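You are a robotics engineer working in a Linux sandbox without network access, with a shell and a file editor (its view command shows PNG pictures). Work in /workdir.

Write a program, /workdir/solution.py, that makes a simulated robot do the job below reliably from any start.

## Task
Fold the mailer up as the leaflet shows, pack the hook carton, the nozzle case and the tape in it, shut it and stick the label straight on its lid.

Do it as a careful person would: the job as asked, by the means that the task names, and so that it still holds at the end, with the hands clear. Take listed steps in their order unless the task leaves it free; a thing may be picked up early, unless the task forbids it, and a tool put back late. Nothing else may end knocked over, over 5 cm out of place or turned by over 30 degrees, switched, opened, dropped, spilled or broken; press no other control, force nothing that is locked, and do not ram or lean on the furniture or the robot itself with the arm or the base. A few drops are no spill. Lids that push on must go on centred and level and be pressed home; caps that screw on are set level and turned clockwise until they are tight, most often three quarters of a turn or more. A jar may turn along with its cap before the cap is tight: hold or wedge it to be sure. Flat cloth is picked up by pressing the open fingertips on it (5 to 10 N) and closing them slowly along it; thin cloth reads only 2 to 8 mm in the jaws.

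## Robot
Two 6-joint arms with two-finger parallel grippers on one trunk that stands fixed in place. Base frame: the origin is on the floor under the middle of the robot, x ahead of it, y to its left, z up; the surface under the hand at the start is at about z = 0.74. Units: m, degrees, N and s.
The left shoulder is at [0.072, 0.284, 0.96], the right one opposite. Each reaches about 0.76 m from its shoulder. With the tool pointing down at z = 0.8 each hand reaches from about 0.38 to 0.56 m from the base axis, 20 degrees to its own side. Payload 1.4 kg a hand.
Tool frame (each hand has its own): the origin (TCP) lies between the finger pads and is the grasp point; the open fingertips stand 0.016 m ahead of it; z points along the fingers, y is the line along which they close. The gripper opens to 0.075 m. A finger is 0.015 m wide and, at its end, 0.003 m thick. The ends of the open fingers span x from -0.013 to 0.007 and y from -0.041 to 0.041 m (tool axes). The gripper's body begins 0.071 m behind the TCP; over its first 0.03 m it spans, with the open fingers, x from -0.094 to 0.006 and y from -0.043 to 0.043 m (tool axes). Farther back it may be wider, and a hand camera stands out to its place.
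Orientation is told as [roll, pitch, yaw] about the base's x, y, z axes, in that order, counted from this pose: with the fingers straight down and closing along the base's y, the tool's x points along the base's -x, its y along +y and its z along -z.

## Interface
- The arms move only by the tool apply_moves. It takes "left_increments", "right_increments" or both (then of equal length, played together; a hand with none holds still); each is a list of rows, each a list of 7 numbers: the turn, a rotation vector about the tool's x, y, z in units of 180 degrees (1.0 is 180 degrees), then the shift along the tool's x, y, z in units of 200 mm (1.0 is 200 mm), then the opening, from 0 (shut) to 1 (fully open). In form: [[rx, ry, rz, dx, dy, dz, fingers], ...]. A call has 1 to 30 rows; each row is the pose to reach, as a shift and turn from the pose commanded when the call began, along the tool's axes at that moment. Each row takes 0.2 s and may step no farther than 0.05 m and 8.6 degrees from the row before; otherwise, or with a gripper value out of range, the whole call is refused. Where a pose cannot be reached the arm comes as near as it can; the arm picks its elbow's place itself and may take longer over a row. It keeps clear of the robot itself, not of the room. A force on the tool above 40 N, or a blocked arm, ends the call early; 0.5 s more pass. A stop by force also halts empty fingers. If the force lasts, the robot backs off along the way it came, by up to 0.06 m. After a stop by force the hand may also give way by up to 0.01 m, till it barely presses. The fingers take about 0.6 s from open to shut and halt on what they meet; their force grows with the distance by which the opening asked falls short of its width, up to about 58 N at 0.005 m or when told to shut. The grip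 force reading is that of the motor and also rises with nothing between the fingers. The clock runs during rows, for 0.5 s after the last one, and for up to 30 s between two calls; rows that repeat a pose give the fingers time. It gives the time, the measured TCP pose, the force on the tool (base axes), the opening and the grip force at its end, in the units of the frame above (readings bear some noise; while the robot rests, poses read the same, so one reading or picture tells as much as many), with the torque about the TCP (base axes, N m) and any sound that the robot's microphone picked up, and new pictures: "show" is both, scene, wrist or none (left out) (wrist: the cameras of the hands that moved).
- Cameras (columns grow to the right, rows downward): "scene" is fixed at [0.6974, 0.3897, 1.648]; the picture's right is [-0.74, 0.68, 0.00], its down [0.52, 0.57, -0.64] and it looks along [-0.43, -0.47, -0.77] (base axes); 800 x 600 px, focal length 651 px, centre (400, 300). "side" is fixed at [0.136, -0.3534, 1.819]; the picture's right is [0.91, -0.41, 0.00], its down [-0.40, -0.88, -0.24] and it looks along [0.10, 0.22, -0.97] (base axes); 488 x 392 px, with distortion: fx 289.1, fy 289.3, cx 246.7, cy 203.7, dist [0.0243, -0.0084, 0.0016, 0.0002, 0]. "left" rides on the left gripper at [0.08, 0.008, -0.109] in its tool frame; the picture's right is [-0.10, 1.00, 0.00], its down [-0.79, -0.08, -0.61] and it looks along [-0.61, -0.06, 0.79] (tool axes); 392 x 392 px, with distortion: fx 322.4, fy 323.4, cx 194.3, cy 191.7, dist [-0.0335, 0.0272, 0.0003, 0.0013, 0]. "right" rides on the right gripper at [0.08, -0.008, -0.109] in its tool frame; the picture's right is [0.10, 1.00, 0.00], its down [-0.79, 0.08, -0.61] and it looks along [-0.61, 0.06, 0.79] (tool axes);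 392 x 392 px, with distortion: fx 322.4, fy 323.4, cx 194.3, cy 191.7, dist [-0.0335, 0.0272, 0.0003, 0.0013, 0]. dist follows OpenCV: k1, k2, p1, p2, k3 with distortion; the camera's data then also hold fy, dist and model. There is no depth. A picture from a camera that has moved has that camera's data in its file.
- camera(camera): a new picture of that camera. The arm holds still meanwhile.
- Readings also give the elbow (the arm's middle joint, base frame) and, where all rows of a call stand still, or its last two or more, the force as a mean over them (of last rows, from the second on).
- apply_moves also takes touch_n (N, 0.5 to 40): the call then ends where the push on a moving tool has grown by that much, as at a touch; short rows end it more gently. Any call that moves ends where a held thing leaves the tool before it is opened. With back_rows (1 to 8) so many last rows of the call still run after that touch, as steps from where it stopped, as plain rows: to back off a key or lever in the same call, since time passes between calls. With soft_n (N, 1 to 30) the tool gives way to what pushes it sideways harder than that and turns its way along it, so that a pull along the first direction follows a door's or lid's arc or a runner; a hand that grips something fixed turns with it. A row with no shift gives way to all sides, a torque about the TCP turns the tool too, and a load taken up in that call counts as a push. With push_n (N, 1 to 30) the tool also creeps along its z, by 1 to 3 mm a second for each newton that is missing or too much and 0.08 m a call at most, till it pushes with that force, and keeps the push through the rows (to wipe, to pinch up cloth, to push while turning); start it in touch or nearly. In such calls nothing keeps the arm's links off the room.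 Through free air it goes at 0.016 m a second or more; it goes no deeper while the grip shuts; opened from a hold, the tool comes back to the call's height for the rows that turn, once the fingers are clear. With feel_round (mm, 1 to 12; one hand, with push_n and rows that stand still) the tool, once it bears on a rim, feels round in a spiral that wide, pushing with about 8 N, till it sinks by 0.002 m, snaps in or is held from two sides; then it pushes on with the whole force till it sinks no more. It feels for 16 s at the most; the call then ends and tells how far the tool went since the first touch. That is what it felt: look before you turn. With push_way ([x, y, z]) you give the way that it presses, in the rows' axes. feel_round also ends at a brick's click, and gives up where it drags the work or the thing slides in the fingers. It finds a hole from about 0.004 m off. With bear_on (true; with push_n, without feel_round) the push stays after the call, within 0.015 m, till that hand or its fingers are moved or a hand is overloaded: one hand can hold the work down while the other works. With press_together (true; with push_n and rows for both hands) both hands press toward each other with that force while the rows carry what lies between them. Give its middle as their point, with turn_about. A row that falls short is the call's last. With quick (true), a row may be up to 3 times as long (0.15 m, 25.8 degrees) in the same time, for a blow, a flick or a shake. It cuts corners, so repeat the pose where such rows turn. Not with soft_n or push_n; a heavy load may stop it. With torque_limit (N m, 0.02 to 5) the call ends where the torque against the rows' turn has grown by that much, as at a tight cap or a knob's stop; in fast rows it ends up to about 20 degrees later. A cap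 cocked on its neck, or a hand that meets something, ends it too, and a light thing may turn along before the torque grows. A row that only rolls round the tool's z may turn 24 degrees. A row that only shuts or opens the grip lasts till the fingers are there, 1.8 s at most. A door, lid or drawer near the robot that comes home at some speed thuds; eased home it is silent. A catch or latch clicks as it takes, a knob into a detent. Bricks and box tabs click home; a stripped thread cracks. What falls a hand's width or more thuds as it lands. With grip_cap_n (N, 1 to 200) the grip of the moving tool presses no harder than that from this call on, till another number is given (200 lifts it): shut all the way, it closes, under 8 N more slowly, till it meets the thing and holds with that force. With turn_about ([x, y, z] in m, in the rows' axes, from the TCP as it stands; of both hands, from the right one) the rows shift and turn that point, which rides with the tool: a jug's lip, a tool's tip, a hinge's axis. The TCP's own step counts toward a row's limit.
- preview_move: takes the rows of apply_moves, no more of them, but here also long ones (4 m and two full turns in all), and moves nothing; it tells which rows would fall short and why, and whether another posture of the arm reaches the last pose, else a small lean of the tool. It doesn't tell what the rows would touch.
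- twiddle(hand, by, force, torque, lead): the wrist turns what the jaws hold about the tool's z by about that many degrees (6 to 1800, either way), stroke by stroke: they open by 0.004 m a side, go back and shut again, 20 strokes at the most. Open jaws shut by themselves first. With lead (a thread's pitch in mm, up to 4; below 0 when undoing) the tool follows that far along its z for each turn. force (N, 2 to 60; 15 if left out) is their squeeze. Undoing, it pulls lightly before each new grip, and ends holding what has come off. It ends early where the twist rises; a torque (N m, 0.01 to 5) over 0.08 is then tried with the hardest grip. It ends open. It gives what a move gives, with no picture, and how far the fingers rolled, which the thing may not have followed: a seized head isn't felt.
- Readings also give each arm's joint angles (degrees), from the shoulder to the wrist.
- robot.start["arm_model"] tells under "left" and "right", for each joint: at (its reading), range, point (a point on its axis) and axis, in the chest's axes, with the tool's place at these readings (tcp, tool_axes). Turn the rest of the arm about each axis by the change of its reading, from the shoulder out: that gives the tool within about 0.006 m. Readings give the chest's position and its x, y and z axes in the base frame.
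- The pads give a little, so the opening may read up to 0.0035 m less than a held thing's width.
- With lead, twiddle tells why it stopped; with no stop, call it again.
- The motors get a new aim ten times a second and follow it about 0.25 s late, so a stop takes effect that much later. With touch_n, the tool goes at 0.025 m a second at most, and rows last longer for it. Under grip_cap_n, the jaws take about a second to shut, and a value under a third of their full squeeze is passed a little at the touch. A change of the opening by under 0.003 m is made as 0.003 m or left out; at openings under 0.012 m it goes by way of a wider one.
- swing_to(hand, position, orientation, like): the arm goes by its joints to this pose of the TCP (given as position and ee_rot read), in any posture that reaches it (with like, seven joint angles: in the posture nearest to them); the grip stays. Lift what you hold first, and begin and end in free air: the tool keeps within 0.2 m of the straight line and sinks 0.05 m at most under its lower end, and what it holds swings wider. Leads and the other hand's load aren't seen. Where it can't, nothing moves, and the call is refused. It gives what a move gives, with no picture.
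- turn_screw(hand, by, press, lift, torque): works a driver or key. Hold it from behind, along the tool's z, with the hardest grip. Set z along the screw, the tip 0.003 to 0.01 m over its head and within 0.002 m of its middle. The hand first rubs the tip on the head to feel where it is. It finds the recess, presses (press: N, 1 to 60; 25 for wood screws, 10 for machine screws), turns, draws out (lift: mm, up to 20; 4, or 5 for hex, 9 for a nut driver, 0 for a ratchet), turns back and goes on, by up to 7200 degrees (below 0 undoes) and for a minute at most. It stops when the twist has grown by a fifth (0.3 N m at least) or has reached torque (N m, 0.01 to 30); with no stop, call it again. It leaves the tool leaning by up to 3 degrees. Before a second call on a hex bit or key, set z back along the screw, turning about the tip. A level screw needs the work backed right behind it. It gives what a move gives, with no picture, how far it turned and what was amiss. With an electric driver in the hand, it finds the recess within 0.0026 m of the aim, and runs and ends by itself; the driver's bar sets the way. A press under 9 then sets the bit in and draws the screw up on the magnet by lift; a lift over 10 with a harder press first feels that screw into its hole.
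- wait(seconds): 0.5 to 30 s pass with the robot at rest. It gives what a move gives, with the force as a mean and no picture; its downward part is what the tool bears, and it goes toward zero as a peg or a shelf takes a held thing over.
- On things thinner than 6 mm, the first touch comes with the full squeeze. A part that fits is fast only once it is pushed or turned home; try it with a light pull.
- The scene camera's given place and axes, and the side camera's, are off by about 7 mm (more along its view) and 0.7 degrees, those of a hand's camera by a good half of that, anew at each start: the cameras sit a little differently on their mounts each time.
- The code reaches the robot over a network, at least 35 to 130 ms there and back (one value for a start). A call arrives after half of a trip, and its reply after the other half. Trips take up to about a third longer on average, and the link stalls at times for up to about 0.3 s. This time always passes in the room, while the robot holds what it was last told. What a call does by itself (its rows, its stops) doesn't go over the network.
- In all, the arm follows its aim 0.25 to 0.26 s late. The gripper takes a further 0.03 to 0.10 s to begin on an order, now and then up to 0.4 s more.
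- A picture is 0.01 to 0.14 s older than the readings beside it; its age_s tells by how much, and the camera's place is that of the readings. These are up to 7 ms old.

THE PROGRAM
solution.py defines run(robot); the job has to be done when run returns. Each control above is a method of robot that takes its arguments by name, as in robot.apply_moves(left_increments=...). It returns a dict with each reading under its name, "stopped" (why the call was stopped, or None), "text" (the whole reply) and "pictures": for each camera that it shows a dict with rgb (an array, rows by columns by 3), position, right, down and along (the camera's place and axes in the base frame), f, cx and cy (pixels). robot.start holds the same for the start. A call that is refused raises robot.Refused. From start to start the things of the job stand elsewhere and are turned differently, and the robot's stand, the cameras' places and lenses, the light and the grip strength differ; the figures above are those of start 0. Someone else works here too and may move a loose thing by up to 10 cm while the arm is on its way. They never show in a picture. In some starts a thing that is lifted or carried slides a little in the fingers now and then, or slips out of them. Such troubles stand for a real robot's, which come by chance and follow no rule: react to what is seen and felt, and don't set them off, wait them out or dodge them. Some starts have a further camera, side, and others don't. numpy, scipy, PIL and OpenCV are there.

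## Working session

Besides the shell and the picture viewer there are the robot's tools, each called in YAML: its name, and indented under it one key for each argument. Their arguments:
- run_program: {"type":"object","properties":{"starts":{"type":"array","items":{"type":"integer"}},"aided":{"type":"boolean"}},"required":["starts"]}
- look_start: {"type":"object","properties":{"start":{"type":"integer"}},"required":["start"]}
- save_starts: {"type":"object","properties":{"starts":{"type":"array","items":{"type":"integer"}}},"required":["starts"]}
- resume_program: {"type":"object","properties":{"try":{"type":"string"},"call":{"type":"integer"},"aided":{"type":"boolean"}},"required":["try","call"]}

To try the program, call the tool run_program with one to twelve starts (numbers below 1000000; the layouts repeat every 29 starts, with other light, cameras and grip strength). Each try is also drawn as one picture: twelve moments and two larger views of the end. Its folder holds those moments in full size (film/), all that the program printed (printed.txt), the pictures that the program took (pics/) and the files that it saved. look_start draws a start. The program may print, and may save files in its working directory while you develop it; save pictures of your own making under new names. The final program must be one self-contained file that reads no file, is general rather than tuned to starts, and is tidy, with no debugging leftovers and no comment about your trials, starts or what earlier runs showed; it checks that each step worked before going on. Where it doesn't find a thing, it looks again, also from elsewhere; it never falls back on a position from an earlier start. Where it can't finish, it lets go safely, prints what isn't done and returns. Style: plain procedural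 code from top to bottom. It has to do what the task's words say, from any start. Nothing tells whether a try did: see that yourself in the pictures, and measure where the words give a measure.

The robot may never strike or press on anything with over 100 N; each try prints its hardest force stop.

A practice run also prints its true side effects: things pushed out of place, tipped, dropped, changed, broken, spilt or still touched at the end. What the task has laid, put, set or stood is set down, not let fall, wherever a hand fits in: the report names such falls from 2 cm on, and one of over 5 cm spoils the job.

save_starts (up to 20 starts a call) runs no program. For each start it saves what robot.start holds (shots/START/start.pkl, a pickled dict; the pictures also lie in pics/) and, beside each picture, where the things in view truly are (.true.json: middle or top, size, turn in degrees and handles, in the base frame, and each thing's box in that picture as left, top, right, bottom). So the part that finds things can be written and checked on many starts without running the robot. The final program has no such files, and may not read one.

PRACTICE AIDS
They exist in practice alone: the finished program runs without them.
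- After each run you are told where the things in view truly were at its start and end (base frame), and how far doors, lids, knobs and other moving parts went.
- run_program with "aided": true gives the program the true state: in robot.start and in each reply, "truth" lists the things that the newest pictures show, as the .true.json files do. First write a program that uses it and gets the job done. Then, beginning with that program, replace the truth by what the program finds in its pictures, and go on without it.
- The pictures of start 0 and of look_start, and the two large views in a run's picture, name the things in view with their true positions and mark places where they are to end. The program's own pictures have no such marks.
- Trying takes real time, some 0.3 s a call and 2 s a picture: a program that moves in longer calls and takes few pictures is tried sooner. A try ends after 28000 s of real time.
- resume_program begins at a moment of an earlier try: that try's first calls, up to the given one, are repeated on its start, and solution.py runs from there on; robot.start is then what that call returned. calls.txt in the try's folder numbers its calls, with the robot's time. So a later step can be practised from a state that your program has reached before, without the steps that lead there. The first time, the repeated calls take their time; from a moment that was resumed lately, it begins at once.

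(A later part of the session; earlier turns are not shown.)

```bash
cd /workdir && ls -la . src dev && cat mk.sh && cat src/a_base.py
```

```text
.:
total 72
drwxr-xr-x 10 agent agent  4096 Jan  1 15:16 .
drwxr-xr-x 22 root  root   4096 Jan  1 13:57 ..
drwxr-xr-x  2 agent agent  4096 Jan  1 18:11 __pycache__
drwxr-xr-x  2 agent agent  4096 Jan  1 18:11 dev
-rwxr-xr-x  1 agent agent   117 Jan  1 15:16 mk.sh
drwxr-xr-x  2 agent agent  4096 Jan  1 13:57 pics
drwxr-xr-x 36 agent agent  4096 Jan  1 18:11 runs
drwxr-xr-x 31 agent agent  4096 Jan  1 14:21 shots
-rw-r--r--  1 agent agent 27546 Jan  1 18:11 solution.py
drwxr-xr-x  2 agent agent  4096 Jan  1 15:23 src
drwxr-xr-x  3 agent agent  4096 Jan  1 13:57 start0
drwxr-xr-x  2 agent agent  4096 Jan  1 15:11 v

dev:
total 88
drwxr-xr-x  2 agent agent 4096 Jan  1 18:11 .
drwxr-xr-x 10 agent agent 4096 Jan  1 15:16 ..
-rw-r--r--  1 agent agent 2499 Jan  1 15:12 cal0.py
-rw-r--r--  1 agent agent 2761 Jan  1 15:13 cal1.py
-rw-r--r--  1 agent agent 3648 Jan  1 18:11 devlib.py
-rw-r--r--  1 agent agent 1312 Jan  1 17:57 e1.py
-rw-r--r--  1 agent agent  769 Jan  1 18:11 e2.py
-rw-r--r--  1 agent agent 1999 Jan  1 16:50 e_back.py
-rw-r--r--  1 agent agent 4697 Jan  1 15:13 fit0.py
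-rw-r--r--  1 agent agent 1080 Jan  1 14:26 kin.py
-rw-r--r--  1 agent agent  521 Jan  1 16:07 lay.py
-rw-r--r--  1 agent agent 4192 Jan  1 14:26 lib0.py
-rw-r--r--  1 agent agent  438 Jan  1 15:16 load.py
-rw-r--r--  1 agent agent  541 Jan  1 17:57 r1.py
-rw-r--r--  1 agent agent  871 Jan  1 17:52 reach.py
-rw-r--r--  1 agent agent 1224 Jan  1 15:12 refine.py
-rw-r--r--  1 agent agent 1382 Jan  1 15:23 show.py
-rw-r--r--  1 agent agent  757 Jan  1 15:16 t1.py
-rw-r--r--  1 agent agent 1551 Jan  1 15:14 tips.py
-rw-r--r--  1 agent agent 1465 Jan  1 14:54 vis0.py

src:
total 36
drwxr-xr-x  2 agent agent  4096 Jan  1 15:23 .
drwxr-xr-x 10 agent agent  4096 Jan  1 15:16 ..
-rw-r--r--  1 agent agent  7392 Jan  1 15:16 a_base.py
-rw-r--r--  1 agent agent 12931 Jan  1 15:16 b_cam.py
-rw-r--r--  1 agent agent  2806 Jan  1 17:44 c_frame.py
#!/bin/bash
cd /workdir; cat src/*.py dev/devlib.py ${1:-dev/e1.py} > solution.py; python3 -m py_compile solution.py
"""Fold a roll-end mailer, pack three things in it, shut it and label it.

Lengths are in metres unless a name or comment says mm; angles are in degrees.
The mailer's frame has its origin on the table under the middle of the base panel,
u toward the lid, v to the left and z up.
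"""
from collections import namedtuple
from types import SimpleNamespace

import cv2
import numpy as np
from scipy.ndimage import map_coordinates
from scipy.optimize import least_squares
from scipy.spatial.transform import Rotation

HANDS = ("left", "right")
SIGN = {"left": 1, "right": -1}
OTHER = {"left": "right", "right": "left"}
TABLE = 0.74
JAW = 0.075
X, Y, Z = np.eye(3)
DOWN = np.diag([-1.0, 1.0, -1.0])
TIP = np.array([0.0, 0.0, 0.016])
LIMITS = np.array([[-148, 173], [-88, 118], [25, 175], [-88, 88], [2, 178], [-118, 118]], float)
UPPER_ARM, FOREARM, WRIST_LINK = 0.264, (0.245, 0.06), 0.074
WRIST = np.array([-0.044, 0.0, -0.1663])

S = SimpleNamespace()


class Failed(Exception):
    """A step that did not work and cannot be made good."""


# ---------------------------------------------------------------- geometry

def turn(axis, degrees):
    """Rotation matrix about a unit axis."""
    return cv2.Rodrigues(np.asarray(axis, float) * np.radians(degrees))[0]


def turn_of(R):
    """Rotation vector of a matrix, in degrees."""
    return Rotation.from_matrix(R).as_rotvec(degrees=True)


def unit(v):
    return np.asarray(v, float) / np.linalg.norm(v)


def from_angles(angles):
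    return Rotation.from_euler("xyz", angles, degrees=True).as_matrix() @ DOWN


# ---------------------------------------------------------------- arms

def joints(hand, p, R):
    """Joint angles for a tool pose, or None beyond the arm's length."""
    s = SIGN[hand]
    wrist = p + R @ WRIST - [0.06, 0.3 * s, 0.96]
    heading = np.arctan2(wrist[1], wrist[0])
    out = np.array([np.cos(heading), np.sin(heading), 0.0])
    across = np.array([-out[1], out[0], 0.0])
    pitch = np.arctan2(R[:, 2] @ out, R[2, 2]) % (2 * np.pi)
    link = np.sin(pitch) * out + np.cos(pitch) * Z
    hinge = np.cos(pitch) * -out + np.sin(pitch) * Z
    end = wrist - WRIST_LINK * link
    r, h, fore = end @ out - 0.02, end[2], np.hypot(*FOREARM)
    cosine = (r * r + h * h - UPPER_ARM ** 2 - fore ** 2) / (2 * UPPER_ARM * fore)
    if abs(cosine) > 1:
        return None
    bend = np.arccos(cosine)
    shoulder = np.arctan2(r, h) - np.arctan2(fore * np.sin(bend), UPPER_ARM + fore * np.cos(bend))
    elbow = bend + np.arctan2(FOREARM[1], FOREARM[0])
    lean = np.pi / 2 + s * np.arcsin(np.clip(R[:, 2] @ across, -1, 1))
    roll = s * np.arctan2(-R[:, 1] @ hinge, -R[:, 0] @ hinge)
    return np.degrees([-s * heading, shoulder, elbow, pitch - shoulder - elbow, lean, roll])


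def tool_pose(hand, q):
    s = SIGN[hand]
    R = turn(Z, -s * q[0])
    p = np.array([0.06, 0.3 * s, 0.96]) + 0.02 * R[:, 0]
    R = R @ turn(Y, q[1])
    p = p + UPPER_ARM * R[:, 2]
    R = R @ turn(Y, q[2])
    p = p + R @ [-FOREARM[1], 0, FOREARM[0]]
    R = R @ turn(Y, q[3])
    p = p + WRIST_LINK * R[:, 2]
    R = R @ turn(X, -s * (q[4] - 90)) @ turn(Z, -s * q[5])
    return p - R @ WRIST, R


def room(hand, p, R):
    """Degrees left to the nearest joint limit at this pose."""
    q = joints(hand, p, R)
    return -90.0 if q is None else min((q - LIMITS[:, 0]).min(), (LIMITS[:, 1] - q).min())


def true_pose(hand, p, R, errors=None):
    """Where the tool really is when the motors read this pose.

    The errors are six joint offsets, a shift of the arm's foot (mm) and the sag of two joints.
    """
    e = S.errors[hand] if errors is None else errors
    q = joints(hand, p, R)
    if q is None:
        return p, R
    q = q + e[:6]
    q[2] += e[9] * np.sin(np.radians(q[1] + q[2]))
    q[3] += e[10] * np.sin(np.radians(q[1] + q[2] + q[3]))
    p, R = tool_pose(hand, q)
    return p + e[6:9] / 1000, R


def read_pose(hand, p, R):
    """The pose to command so that the tool really gets to this one."""
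    aim_p, aim_R = p, R
    for _ in range(3):
        got_p, got_R = true_pose(hand, aim_p, aim_R)
        aim_p, aim_R = aim_p + p - got_p, R @ got_R.T @ aim_R
    return aim_p, Rotation.from_matrix(aim_R).as_matrix()


def reading(hand):
    return np.array(S.last[hand + "_position"]), from_angles(S.last[hand + "_ee_rot"])


def where(hand):
    """The true pose of the TCP now."""
    return true_pose(hand, *reading(hand))


def aim(hand):
    """The true pose that the hand was last sent to."""
    return true_pose(hand, *S.command[hand])


def rows_between(ways, step, swing):
    """Cut each hand's list of (place, axes, opening) into equally many short rows."""
    rows = {hand: [] for hand in ways}
    now = {hand: aim(hand) for hand in ways}
    for index in range(max(len(way) for way in ways.values())):
        goal = {hand: way[min(index, len(way) - 1)] for hand, way in ways.items()}
        shift = {hand: goal[hand][0] - now[hand][0] for hand in ways}
        spin = {hand: turn_of(goal[hand][1] @ now[hand][1].T) for hand in ways}
        count = max(max(np.linalg.norm(shift[h]) / step, np.linalg.norm(spin[h]) / swing) for h in ways)
        count = max(1, int(np.ceil(count - 0.01)))
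        for hand in ways:
            for part in np.arange(1, count + 1) / count:
                pose = now[hand][0] + part * shift[hand], turn(spin[hand], part) @ now[hand][1]
                rows[hand].append((*read_pose(hand, *pose), goal[hand][2]))
            now[hand] = goal[hand][:2]
    return rows


def move(ways, step=0.035, swing=7.5, rest=0, **options):
    """Take one or both hands through their waypoints; False if they stopped or fell short."""
    rows = rows_between(ways, step, swing)
    for hand in rows:
        rows[hand] += rows[hand][-1:] * rest
    for first in range(0, len(next(iter(rows.values()))), 30):
        increments = {}
        for hand in rows:
            p0, R0 = S.command[hand]
            increments[hand + "_increments"] = [
                [*(turn_of(R0.T @ R) / 180), *(R0.T @ (p - p0) / 0.2), float(np.clip(opening / JAW, 0, 1))]
                for p, R, opening in rows[hand][first:first + 30]]
        S.last = S.robot.apply_moves(**increments, **options)
        fell_short = False
        for hand in rows:
            p, R, S.opening[hand] = rows[hand][first:first + 30][-1]
            short = hand + " hand out of reach" in S.last["text"]
            S.command[hand] = reading(hand) if S.last["stopped"] or short else (p, R)
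            fell_short |= short
        if S.last["stopped"] or fell_short:
            return False
    return True


def go(hand, p, R, opening=None, **options):
    return move({hand: [(p, R, S.opening[hand] if opening is None else opening)]}, **options)


def park_pose(hand):
    return np.array([0.29, 0.38 * SIGN[hand], 0.97]), DOWN, S.opening[hand]


def begin(robot):
    S.robot, S.last = robot, robot.start
    S.command = {hand: reading(hand) for hand in HANDS}
    S.opening = {hand: S.last[hand + "_opening"] for hand in HANDS}
    S.errors = {hand: np.zeros(17) for hand in HANDS}
    S.fixed = {name: camera_of(picture) for name, picture in robot.start["pictures"].items() if name not in HANDS}
    S.mount = {}
    for hand in HANDS:
        camera, (p, R) = camera_of(robot.start["pictures"][hand]), reading(hand)
        S.mount[hand] = camera._replace(p=R.T @ (camera.p - p), R=R.T @ camera.R)
```

```bash
cd /workdir && cat src/b_cam.py src/c_frame.py dev/devlib.py dev/e1.py dev/reach.py dev/show.py dev/load.py
```

```text
# ---------------------------------------------------------------- cameras

Camera = namedtuple("Camera", "p R focal centre dist")
View = namedtuple("View", "name camera rgb")


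def camera_of(picture):
    axes = Rotation.from_matrix(np.column_stack([picture[k] for k in ("right", "down", "along")])).as_matrix()
    return Camera(np.array(picture["position"], float), axes,
                  np.array([picture["f"], picture.get("fy", picture["f"])]),
                  np.array([picture["cx"], picture["cy"]]), np.array(picture.get("dist", np.zeros(5)), float))


def nudged(camera, change):
    """The camera shifted (mm) and turned (degrees) along its parent's axes."""
    return camera._replace(p=camera.p + change[:3] / 1000, R=turn(change[3:], 1) @ camera.R)


def hand_camera(hand, read, errors=None):
    e = S.errors[hand] if errors is None else errors
    p, R = true_pose(hand, *read, e)
    mount = nudged(S.mount[hand], e[11:])
    return mount._replace(p=p + R @ mount.p, R=R @ mount.R)


def project(camera, points):
    """Pixels of points; those behind the camera or far outside its view land off the picture."""
    local = (points - camera.p) @ camera.R
    depth = np.maximum(local[..., 2], 1e-3)
    x, y = np.clip(local[..., 0] / depth, -1.5, 1.5), np.clip(local[..., 1] / depth, -1.5, 1.5)
    k1, k2, p1, p2, k3 = camera.dist
    r2 = x * x + y * y
    gain = 1 + r2 * (k1 + r2 * (k2 + r2 * k3))
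    bent = np.stack([x * gain + 2 * p1 * x * y + p2 * (r2 + 2 * x * x),
                     y * gain + p1 * (r2 + 2 * y * y) + 2 * p2 * x * y], -1)
    return bent * camera.focal + camera.centre


def look(name):
    rgb = S.robot.camera(camera=name)["pictures"][name]["rgb"]
    return View(name, hand_camera(name, reading(name)) if name in HANDS else S.fixed[name], rgb)


def top_view(view, centre, z, half, cell):
    """The picture laid onto a level plane: rows run along x, columns along y. Also where it has data."""
    steps = np.arange(-round(half / cell), round(half / cell) + 1) * cell
    x, y = np.meshgrid(centre[0] + steps, centre[1] + steps, indexing="ij")
    pixels = project(view.camera, np.stack([x, y, np.full_like(x, z)], -1)).astype(np.float32)
    seen = ((pixels >= 0) & (pixels <= np.array(view.rgb.shape[1::-1]) - 1)).all(-1)
    return cv2.remap(view.rgb, pixels[..., 0], pixels[..., 1], cv2.INTER_LINEAR).astype(np.float32), seen


# ---------------------------------------------------------------- the flat blank

BOARD = 0.003
# Left half of the blank's outline (u, v in mm), in runs that have card on their right.
OUTLINE = [
    [(-118.5, 11), (-118.5, 89)],
    [(-116.5, 91), (-114.8, 115.3), (-100.6, 139.5), (-60, 139.5)],
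    [(-55.1, 143), (-55.1, 158)],
    [(-51.2, 160), (-47.8, 227.3), (-42, 227.3)],
    [(-14, 227.3), (14, 227.3)],
    [(42, 227.3), (47.8, 227.3), (51.2, 160)],
    [(55.1, 158), (55.1, 143)],
    [(60, 139.5), (100.6, 139.5), (114.8, 115.3), (115.7, 104)],
    [(127.4, 102.8), (135.4, 113.6), (148.6, 126.4), (165.3, 138), (196.8, 138), (216.5, 84)],
    [(226, 77.5), (263, 77.5), (272.6, 74.4), (279.5, 67.4), (282.8, 58), (282.8, 0)]]
SLOTS = [[(17, 84.5), (39, 84.5)], [(39, 89), (17, 89)], [(-39, 84.5), (-17, 84.5)], [(-17, 89), (-39, 89)]]


def frame_of(pose):
    """Origin and axes of the mailer from its x, y and yaw."""
    return np.array([pose[0], pose[1], TABLE]), turn(Z, pose[2])


def outline_points(pose):
    """Points along the flat blank's upper edge, and the way out of the card at each."""
    points, normals = [], []
    for line in OUTLINE + SLOTS:
        for a, b in zip(np.array(line[:-1], float), np.array(line[1:], float)):
            length, along = np.linalg.norm(b - a), unit(b - a)
            count = max(1, int((length - 3) / 4))
            for distance in 1.5 + (length - 3) * (np.arange(count) + 0.5) / count:
                for mirror in ([1, 1, 1], [1, -1, 1]):
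                    points.append(np.r_[(a + distance * along) / 1000, BOARD] * mirror)
                    normals.append(np.r_[-along[1], along[0], 0] * mirror)
    origin, axes = frame_of(pose)
    return np.array(points) @ axes.T + origin, np.array(normals) @ axes.T


def find_blank(views):
    """Rough x, y and yaw of the blank, by sliding its shape over the card-coloured part of the table."""
    cell, half, centre = 0.005, 0.7, (0.4, 0.0)
    votes = 0
    for view in views:
        rgb, seen = top_view(view, centre, TABLE, half, cell)
        warmth, bright = np.log((rgb[..., 0] + 5) / (rgb[..., 2] + 5)), rgb.mean(-1)
        lit = seen & (bright > 70)
        warmth -= np.percentile(warmth[lit], 25)
        votes = votes + (lit & (warmth > 0.25) & (warmth < 0.9)) * 1.0 - (lit & (warmth < 0.18) & (bright < 215))
    side = np.array([corner for line in OUTLINE for corner in line]) / 1000
    shape = np.vstack([side, side[::-1] * [1, -1]])
    best = (-np.inf, None)
    for yaw in range(-60, 61, 2):
        inside = np.zeros((131, 131), np.uint8)
        cv2.fillPoly(inside, [np.int32((shape @ turn(Z, yaw)[:2, :2].T / cell + 65)[:, ::-1] * 16)], 1, shift=4)
        rim = cv2.dilate(inside, np.ones((11, 11), np.uint8)) - inside
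        score = cv2.filter2D(np.float32(votes), -1, np.float32(inside) - 1.5 * rim, borderType=cv2.BORDER_CONSTANT)
        row, column = np.unravel_index(score.argmax(), score.shape)
        if score.max() / inside.sum() > best[0]:
            best = (score.max() / inside.sum(), np.r_[centre + np.array([row, column]) * cell - half, yaw])
    return best


def fit_outline(view, pose, reach=40):
    """The camera's true place that puts the blank's outline on its edges in the picture.

    Gives the camera, the covariance of its place (mm, degrees) and how many edge points agree.
    """
    smooth = cv2.GaussianBlur(np.float32(view.rgb), (0, 0), 0.7)
    warmth, bright = smooth[..., 0] - smooth[..., 2], smooth.mean(-1)
    points, normals = outline_points(pose)
    change = np.zeros(6)
    for span in [r for r in (40, 25, 15, 8, 5, 3, 3) if r <= reach]:
        camera = nudged(view.camera, change)
        pixels = project(camera, points)
        along = project(camera, points + 0.001 * np.cross(normals, Z)) - pixels
        out = np.c_[-along[:, 1], along[:, 0]] / (np.linalg.norm(along, axis=1, keepdims=True) + 1e-9)
        out *= np.sign(((project(camera, points + 0.001 * normals) - pixels) * out).sum(1, keepdims=True))
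        offsets = np.arange(-span - 3, span + 3.01, 0.5)
        line = (pixels[:, None] + offsets[:, None] * out[:, None])[..., ::-1].transpose(2, 0, 1)
        warm, light = (map_coordinates(layer, line, order=1, cval=np.nan) for layer in (warmth, bright))
        drop = np.nan_to_num((warm[:, 4:-8] - warm[:, 8:-4]) * (light[:, 12:] > 70) * (light[:, :-12] > 90))
        shift, strength = peak(drop, offsets[6:-6])
        found = strength > 15
        if found.sum() < 20:
            return view.camera, None, 0
        edge = (pixels + shift[:, None] * out)[found]

        def misses(x):
            return ((project(nudged(view.camera, x), points[found]) - edge) * out[found]).sum(1)

        prior = np.diag([1 / 20 ** 2] * 3 + [1 / 6 ** 2] * 3) * max(1, span / 3) ** 3
        change, covariance = robust_steps(misses, change, prior, max(0.5, span / 5))
    return nudged(view.camera, change), covariance, int((np.abs(misses(change)) < 0.7).sum())


def peak(profiles, offsets):
    """Place and height of each row's highest value; no height where that lies at an end."""
    rows, top = np.arange(len(profiles)), profiles.argmax(1)
    inner = np.clip(top, 1, profiles.shape[1] - 2)
    before, height, after = (profiles[rows, inner + k] for k in (-1, 0, 1))
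    fraction = np.clip(0.5 * (before - after) / np.minimum(before + after - 2 * height, -1e-6), -1, 1)
    return offsets[inner] + fraction * (offsets[1] - offsets[0]), height * (top == inner)


def robust_steps(misses, x, prior, scale, count=4):
    """Gauss-Newton steps that give little weight to misses far over the scale."""
    for _ in range(count):
        miss = misses(x)
        slopes = np.column_stack([(misses(x + 0.01 * e) - miss) / 0.01 for e in np.eye(len(x))])
        weight = 1 / (1 + (miss / scale) ** 2)
        normal = slopes.T @ (weight[:, None] * slopes) + prior
        x = x - np.linalg.solve(normal, slopes.T @ (weight * miss) + prior @ x)
    return x, np.linalg.inv(normal)


# ---------------------------------------------------------------- calibration

FINGERTIPS = np.array([[0.006, -0.039, 0.016], [0.006, 0.039, 0.016]])
ERROR_SIZES = np.array([2] * 6 + [6] * 3 + [0.7] * 2 + [4] * 3 + [0.7] * 3, float)


def fingertip_pixels(hand, views):
    """The ends of the open fingers: they stay dark while the background changes."""
    lightest = np.sort([np.float32(view.rgb).mean(-1) for view in views], 0)[-len(views) // 3]
    tips = []
    for guess in project(S.mount[hand], FINGERTIPS):
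        left, top = np.int32(guess) - 40
        patch = cv2.resize(lightest[top:top + 85, left:left + 80], None, fx=4, fy=4, interpolation=cv2.INTER_CUBIC)
        dark = patch < (np.percentile(patch, 3) + np.median(patch[:100])) / 2
        _, labels, boxes, _ = cv2.connectedComponentsWithStats(np.uint8(dark))
        finger = 1 + boxes[1:, cv2.CC_STAT_AREA].argmax()
        end = boxes[finger, cv2.CC_STAT_TOP]
        tips.append([left + (np.where(labels[end + 8] == finger)[0].mean() + 0.5) / 4 - 0.5, top + end / 4 - 0.5])
    return np.array(tips)


def viewing_poses(hand, pose):
    """Tool poses of many kinds from which the hand's camera sees much of the blank."""
    s, (origin, axes) = SIGN[hand], frame_of(pose)
    poses = []
    for u, v, yaw, ahead, inward in [
            (50, 70, -15, 0, 0), (60, 30, 20, -25, 0), (30, 60, 45, 15, 10), (80, 60, 60, -10, 30), (20, 20, 85, 0, 0),
            (40, 60, 90, 30, -5), (60, 90, 115, -10, -10), (70, 20, 110, 10, 35), (40, 100, 55, 5, -20)]:
        R = axes @ turn(Y, -ahead) @ turn(X, -s * inward) @ turn(Z, -s * yaw) @ DOWN
        target = origin + axes @ [u / 1000, s * v / 1000, 0]
        toward_shoulder = unit([0.06, 0.3 * s, TABLE] - target)
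        sight = R @ [-0.5, 0, 0.866]
        for retreat in np.arange(0, 0.16, 0.02):
            camera = target + retreat * toward_shoulder + sight * 0.25 / sight[2]
            p = camera - R @ S.mount[hand].p
            if room(hand, p, R) > 5 and camera[0] > 0.2 and p[2] > TABLE + 0.09:
                poses.append((p, R))
                break
    return poses


def survey(hand, pose):
    """Look at the blank from all round; for each view the reading and the camera's place in the mailer's frame."""
    origin, axes = frame_of(pose)
    views, sightings = [], []
    for p, R in viewing_poses(hand, pose):
        go(hand, p, R, JAW, step=0.045, rest=1)
        views.append(look(hand))
        camera, covariance, count = fit_outline(views[-1], pose)
        if count >= 50:
            spread = np.kron(np.eye(2), axes)
            covariance = spread.T @ covariance @ spread * 0.3 + np.diag([1.0] * 3 + [0.04] * 3)
            sightings.append((reading(hand), axes.T @ (camera.p - origin), axes.T @ camera.R,
                              np.linalg.cholesky(np.linalg.inv(covariance)).T))
    if len(sightings) < 4:
        raise Failed("the mailer is not seen well enough by the %s hand" % hand)
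    return sightings, fingertip_pixels(hand, views)


def calibrate(pose, surveys):
    """Set both arms' errors from their surveys, and give the mailer's pose in the frame that they then share."""
    def misses(x):
        origin, axes = frame_of(pose + x[:3] * [0.001, 0.001, 1])
        parts = [x[:3] / [15, 15, 2]]
        for hand, errors in zip(HANDS, x[3:].reshape(2, -1)):
            sightings, tips = surveys[hand]
            parts += [errors / ERROR_SIZES, (project(nudged(S.mount[hand], errors[11:]), FINGERTIPS) - tips).ravel() / 0.5]
            for read, p, R, weight in sightings:
                camera = hand_camera(hand, read, errors)
                parts.append(weight @ np.r_[(axes.T @ (camera.p - origin) - p) * 1000, turn_of(axes.T @ camera.R @ R.T)])
        return np.concatenate(parts)

    fit = least_squares(misses, np.zeros(37), loss="soft_l1", f_scale=2.0, diff_step=None, max_nfev=25)
    S.errors = dict(zip(HANDS, fit.x[3:].reshape(2, -1)))
    return pose + fit.x[:3] * [0.001, 0.001, 1]


def find_mailer():
    """Find the blank and use it as the target that calibrates the arms and the fixed cameras."""
    move({hand: [park_pose(hand)] for hand in HANDS}, step=0.045)
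    views = [look(name) for name in S.fixed]
    score, pose = find_blank(views)
    surveys = {}
    for hand in HANDS:
        surveys[hand] = survey(hand, pose)
        go(hand, *park_pose(hand), step=0.045)
    S.pose = calibrate(pose, surveys)
    for view in views:
        camera, _, count = fit_outline(view, S.pose, reach=15)
        if count >= 80:
            S.fixed[view.name] = camera


# ---------------------------------------------------------------- poses in the mailer's frame

def stance(yaw=0.0, ahead=0.0, out=0.0):
    """Axes of the left tool in the mailer's frame.

    From pointing down with the camera toward the robot, it is turned about the vertical (90 puts the camera
    inward), leans outward and then points so far ahead.
    """
    return turn(Y, -ahead) @ turn(X, -out) @ turn(Z, yaw) @ DOWN


def at(hand, point, axes, opening=0.0, finger=0):
    """Waypoint that puts the fingertips (or with finger 1 or -1, that one's pad) at a point.

    Point and opening are in mm. All is told as for the left hand and mirrored for the right.
    """
    origin, frame = frame_of(S.pose)
    mirror = np.diag([1, SIGN[hand], 1])
    p = (np.array(point) - finger * opening / 2 * axes[:, 1]) / 1000 - axes @ TIP
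    return origin + frame @ mirror @ p, frame @ mirror @ axes @ mirror, opening / 1000


def trace(hand, way, **options):
    """Take the fingertips along waypoints, each given as for at()."""
    return move({hand: [at(hand, *stop) for stop in way]}, **options)


def polar(angle, along, above=0.0):
    """Level distance from a crease and height of a point on a panel that is folded up by this angle."""
    c, s = np.cos(np.radians(angle)), np.sin(np.radians(angle))
    return along * c - above * s, 1.5 + along * s + above * c




def lag(hand):
    """How far the fingertips are held back from where they were sent (mm, told as for the left hand)."""
    (p, R), (aim_p, aim_R) = where(hand), aim(hand)
    return frame_of(S.pose)[1].T @ (p + R @ TIP - aim_p - aim_R @ TIP) * 1000 * [1, SIGN[hand], 1]


def hold(hand, u, v, axes, opening=0.0):
    """Pin the card to the table with the fingertips."""
    trace(hand, [((u, v, 60), axes, opening), ((u, v, 14), axes, opening)])
    trace(hand, [((u, v, -2), axes, opening)], step=0.006)


def lift_edge(hand, edge, outward, length, axes, top):
    """Pry a flat panel off the table: one pad pushes on its cut edge and takes it up by friction.

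    While the edge is on the pad it holds the fingers back, which tells that it came along.
    """
    def pad(out, z):
        return np.r_[np.array(edge) + np.array(outward) * out, z], axes, 55, np.sign(axes[:2, 1] @ outward)

    trace(hand, [pad(6, 50)])
    for push in (14, 12, 17, 14, 19, 12):
        arc = [polar(angle, length) for angle in range(10, top + 1, 10)]
        trace(hand, [pad(6, 10)])
        trace(hand, [pad(5, -3)], step=0.005)
        trace(hand, [pad(-push, -2)], step=0.005)
        trace(hand, [pad(out - length - push, z - 2) for out, z in arc], step=0.005)
        held = lag(hand)[:2] @ outward > 6
        trace(hand, [pad(10, arc[-1][1])])
        if held:
            return
    raise Failed("a panel does not come off the table")
# ---------------------------------------------------------------- dev only
import pickle, time, os
np.set_printoptions(precision=1, suppress=True, linewidth=200)
LOG = []
_T0 = time.time()
_look0 = look
def look(name):
    r = S.robot.camera(camera=name)
    v = View(name, hand_camera(name, reading(name)) if name in HANDS else S.fixed[name], r["pictures"][name]["rgb"])
    S.truth = r.get("truth")
    LOG.append(dict(tag=getattr(S, "tag", ""), name=name, cam=tuple(v.camera), rgb=v.rgb, truth=S.truth, t=S.last["t"], hands={h: (*where(h), S.last[h + "_opening"]) for h in HANDS}, pose=getattr(S, "pose", None), folds=dict(getattr(S, "folds", {}))))
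    return v
def dump():
    pickle.dump(LOG, open("log.pkl", "wb"))
class Counting:
    def __init__(self, robot, n=0): self.r = robot; self.n = n; self.start = robot.start
    def __getattr__(self, k):
        f = getattr(self.r, k)
        if k == "Refused": return f
        def g(**kw):
            self.n += 1
            return f(**kw)
        return g
def checkpoint(name):
    d = {k: v for k, v in vars(S).items() if k != "robot"}
    d["last"] = {k: v for k, v in d["last"].items() if k != "pictures"}
    d["fixed"] = {k: tuple(v) for k, v in S.fixed.items()}; d["mount"] = {k: tuple(v) for k, v in S.mount.items()}
    d["calls"] = S.robot.n
    pickle.dump(d, open(f"ck_{name}.pkl", "wb"))
    print("CK", name, "call", S.robot.n, "t", S.last["t"], "wall %.0f" % (time.time() - _T0))
def restore(robot, path):
    vars(S).update(pickle.load(open(path, "rb")))
    S.fixed = {k: Camera(*v) for k, v in S.fixed.items()}; S.mount = {k: Camera(*v) for k, v in S.mount.items()}
    S.robot = Counting(robot, S.calls)
def local(p):
    o, A = frame_of(S.pose)
    return A.T @ (p - o) * 1000
def rep(tag, *hands):
    o, A = frame_of(S.pose)
    for h in hands or HANDS:
        p, R = where(h); pa, Ra = aim(h)
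        print(tag, h[0], "tip", local(p + R @ TIP), "lag", A.T @ (p + R @ TIP - pa - Ra @ TIP) * 1000, "rot", A.T @ turn_of(R @ Ra.T), "F", A.T @ S.last[h + "_ft_force"], "op %.1f" % (S.last[h + "_opening"] * 1000), S.last["stopped"] or "", *[l for l in S.last["text"].split("\n") if "reach" in l or "sound" in l or "click" in l])
def angles(tag, *cams):
    S.tag = tag; T = {}
    for c in cams or ("scene",):
        look(c)
        T.update({t["name"]: t for t in S.truth or []})
    m = T.get("mailer")
    short = lambda n: "".join(w[0] for w in n.split()[1:]).upper()
    print(tag, "TRUE", m and (np.round(np.array(m["centre"]) * 1000), m["yaw"] + 90, m["tilt"]), " ".join("%s=%.0f" % (short(n), t["now"]) for n, t in sorted(T.items()) if "now" in t and abs(t["now"]) > 1))
    return T
def tell(tag, *hands):
    T = {t["name"]: t for t in S.last.get("truth") or []}
    m = T.get("mailer")
    short = lambda n: "".join(w[0] for w in n.split()[1:]).upper()
    print(tag, "t%.0f" % S.last["t"], m and ((local(np.array(m["centre"]))[:2]), "%.0f" % (m["yaw"] + 90 - S.pose[2]), m["tilt"]), " ".join("%s=%.0f" % (short(n), t["now"]) for n, t in sorted(T.items()) if "now" in t and abs(t["now"]) > 1))
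    for h in hands: rep("   ", h)
    return T
_move0 = move
def move(ways, **kw):
    for h, way in ways.items():
        r = [round(room(h, *read_pose(h, *w[:2]))) for w in way]
        if min(r) < 3: print("ROOM", h, r)
    ok = _move0(ways, **kw)
    if not ok:
        print("SHORT", S.last["stopped"], [l for l in S.last["text"].split("\n") if "reach" in l])
        if not kw.get("touch_n"): dump(); raise SystemExit
    for l in S.last["text"].split("\n"):
        if any(k in l for k in ("sound", "click", "heard", "thud")): print("SOUND", l)
    return ok
def wing(wall, lid, bend, out=0, op=0):
    d, z = polar(wall, 64.5)
    a, n = 62, 20 * np.sin(np.radians(bend))
    d2, z2 = polar(lid, a, n)
    return (54 + d + d2, 82.5 + 20 * np.cos(np.radians(bend)) + out, z + z2 - 1.5), stance(0, lid, 90 - bend), op
def run(robot):
    restore(robot, "/workdir/runs/029_start28/ck_b.pkl")
    look("scene")
    trace("left", [((-35, 45, 20), stance(-90, 12, 15))])
    hold("left", -42, 55, stance(-80, 10, 15)); tell("hold", "left")
    trace("right", [((130, 185, 85), stance(0, 20, 52), 64), wing(20, 19, 35, 75, 64)])
    trace("right", [wing(20, 19, 35, 0, 64)], step=0.02); tell("in", "right"); look("scene")
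    trace("right", [wing(20, 19, 35)], rest=3); tell("shut", "right"); look("scene")
    arc = lambda a: wing(a, min(a, 55), np.interp(a, (20, 60), (35, 25)))
    for way in ((30, 40), (50, 60, 70), (80, 90), (100, 110), (120, 130), (140, 150), (160, 166)):
        trace("right", [arc(x) for x in way], step=0.015); look("scene"); tell("a%d" % way[-1], "right")
    trace("right", [arc(a) for a in range(160, 84, -10)], step=0.02); tell("back", "right")
    trace("right", [wing(88, 45, 25), wing(88, 45, 25, 0, 64), wing(88, 45, 25, 0, 64)], rest=3); trace("right", [wing(88, 45, 25, 80, 64)]); look("scene"); tell("off")
    checkpoint("d")
    dump()
exec(open("/workdir/dev/load.py").read())
S.errors = {h: np.zeros(17) for h in HANDS}
POSES = []
for st in range(29):
    m = truth_of(st)["mailer"]; POSES.append(np.array([*m["centre"][:2], m["yaw"] + 90]))
def rooms(hand, way, poses=None):
    out = []
    for pose in POSES if poses is None else poses:
        S.pose = pose
        worst = (99, 0, 0)
        for i, w in enumerate(way):
            p, R, _ = at(hand, *w); q = joints(hand, p, R)
            r = np.array([-9.0]) if q is None else np.minimum(q - LIMITS[:, 0], LIMITS[:, 1] - q)
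            worst = min(worst, (r.min(), 0 if q is None else r.argmin() + 1, i))
        out.append(worst)
    return out
def table(name, hand, way, poses=None):
    r = rooms(hand, way, poses)
    print("%-22s" % name, "min %3.0f" % min(r)[0], " ".join("%d:%.0f(j%d@%d)" % (st, *x) for st, x in enumerate(r) if x[0] < 4))
import sys, pickle, cv2, numpy as np, glob
run = sorted(glob.glob(f"/workdir/runs/{sys.argv[1]}*"))[-1]
L = pickle.load(open(run + "/log.pkl", "rb"))
if len(sys.argv) == 2:
    print([(i, e["tag"], e["name"]) for i, e in enumerate(L)]); sys.exit()
idx = eval("list(" + sys.argv[2] + ")") if sys.argv[2] != "all" else range(len(L))
size = int(sys.argv[3]) if len(sys.argv) > 3 else 392
cols = int(sys.argv[4]) if len(sys.argv) > 4 else 4
sys.path.insert(0, "/workdir/dev"); exec(open("/workdir/dev/load.py").read())
ims = []
for i in idx:
    e = L[i]; im = e["rgb"][..., ::-1]
    if e["name"] in ("scene", "side"):
        cam = Camera(*e["cam"]); c = np.array([e["pose"][0] + 0.02, e["pose"][1], 0.8]); q = project(cam, c)
        r = cam.focal[0] * 0.22 / np.linalg.norm(c - cam.p)
        M = np.array([[size / 2 / r, 0, size / 2 - q[0] * size / 2 / r], [0, size / 2 / r, size / 2 - q[1] * size / 2 / r]])
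        im = cv2.warpAffine(im, M, (size, size), flags=cv2.INTER_CUBIC)
    else: im = cv2.resize(im[::-1, ::-1], (size, size), interpolation=cv2.INTER_CUBIC)
    im = np.ascontiguousarray(im); cv2.putText(im, f"{i % len(L)} {e['tag']} {e['name']}", (3, 14), 0, 0.5, (0, 0, 255), 1); ims.append(im)
while len(ims) % cols and len(ims) > cols: ims.append(ims[0] * 0)
cv2.imwrite("/workdir/v/a.png", np.vstack([np.hstack(ims[i:i + cols]) for i in range(0, len(ims), cols)]))
import glob
exec("".join(open(f).read() for f in sorted(glob.glob("/workdir/src/*.py"))))
import pickle, json, sys, time
np.set_printoptions(precision=1, suppress=True, linewidth=200)
def start_of(st): return pickle.load(open(f"/workdir/shots/{st}/start.pkl", "rb"))
def truth_of(st):
    T = {}
    for f in glob.glob(f"/workdir/shots/{st}/pics/*.true.json"):
        for t in json.load(open(f))["things"]: T[t["name"]] = t
    return T
```

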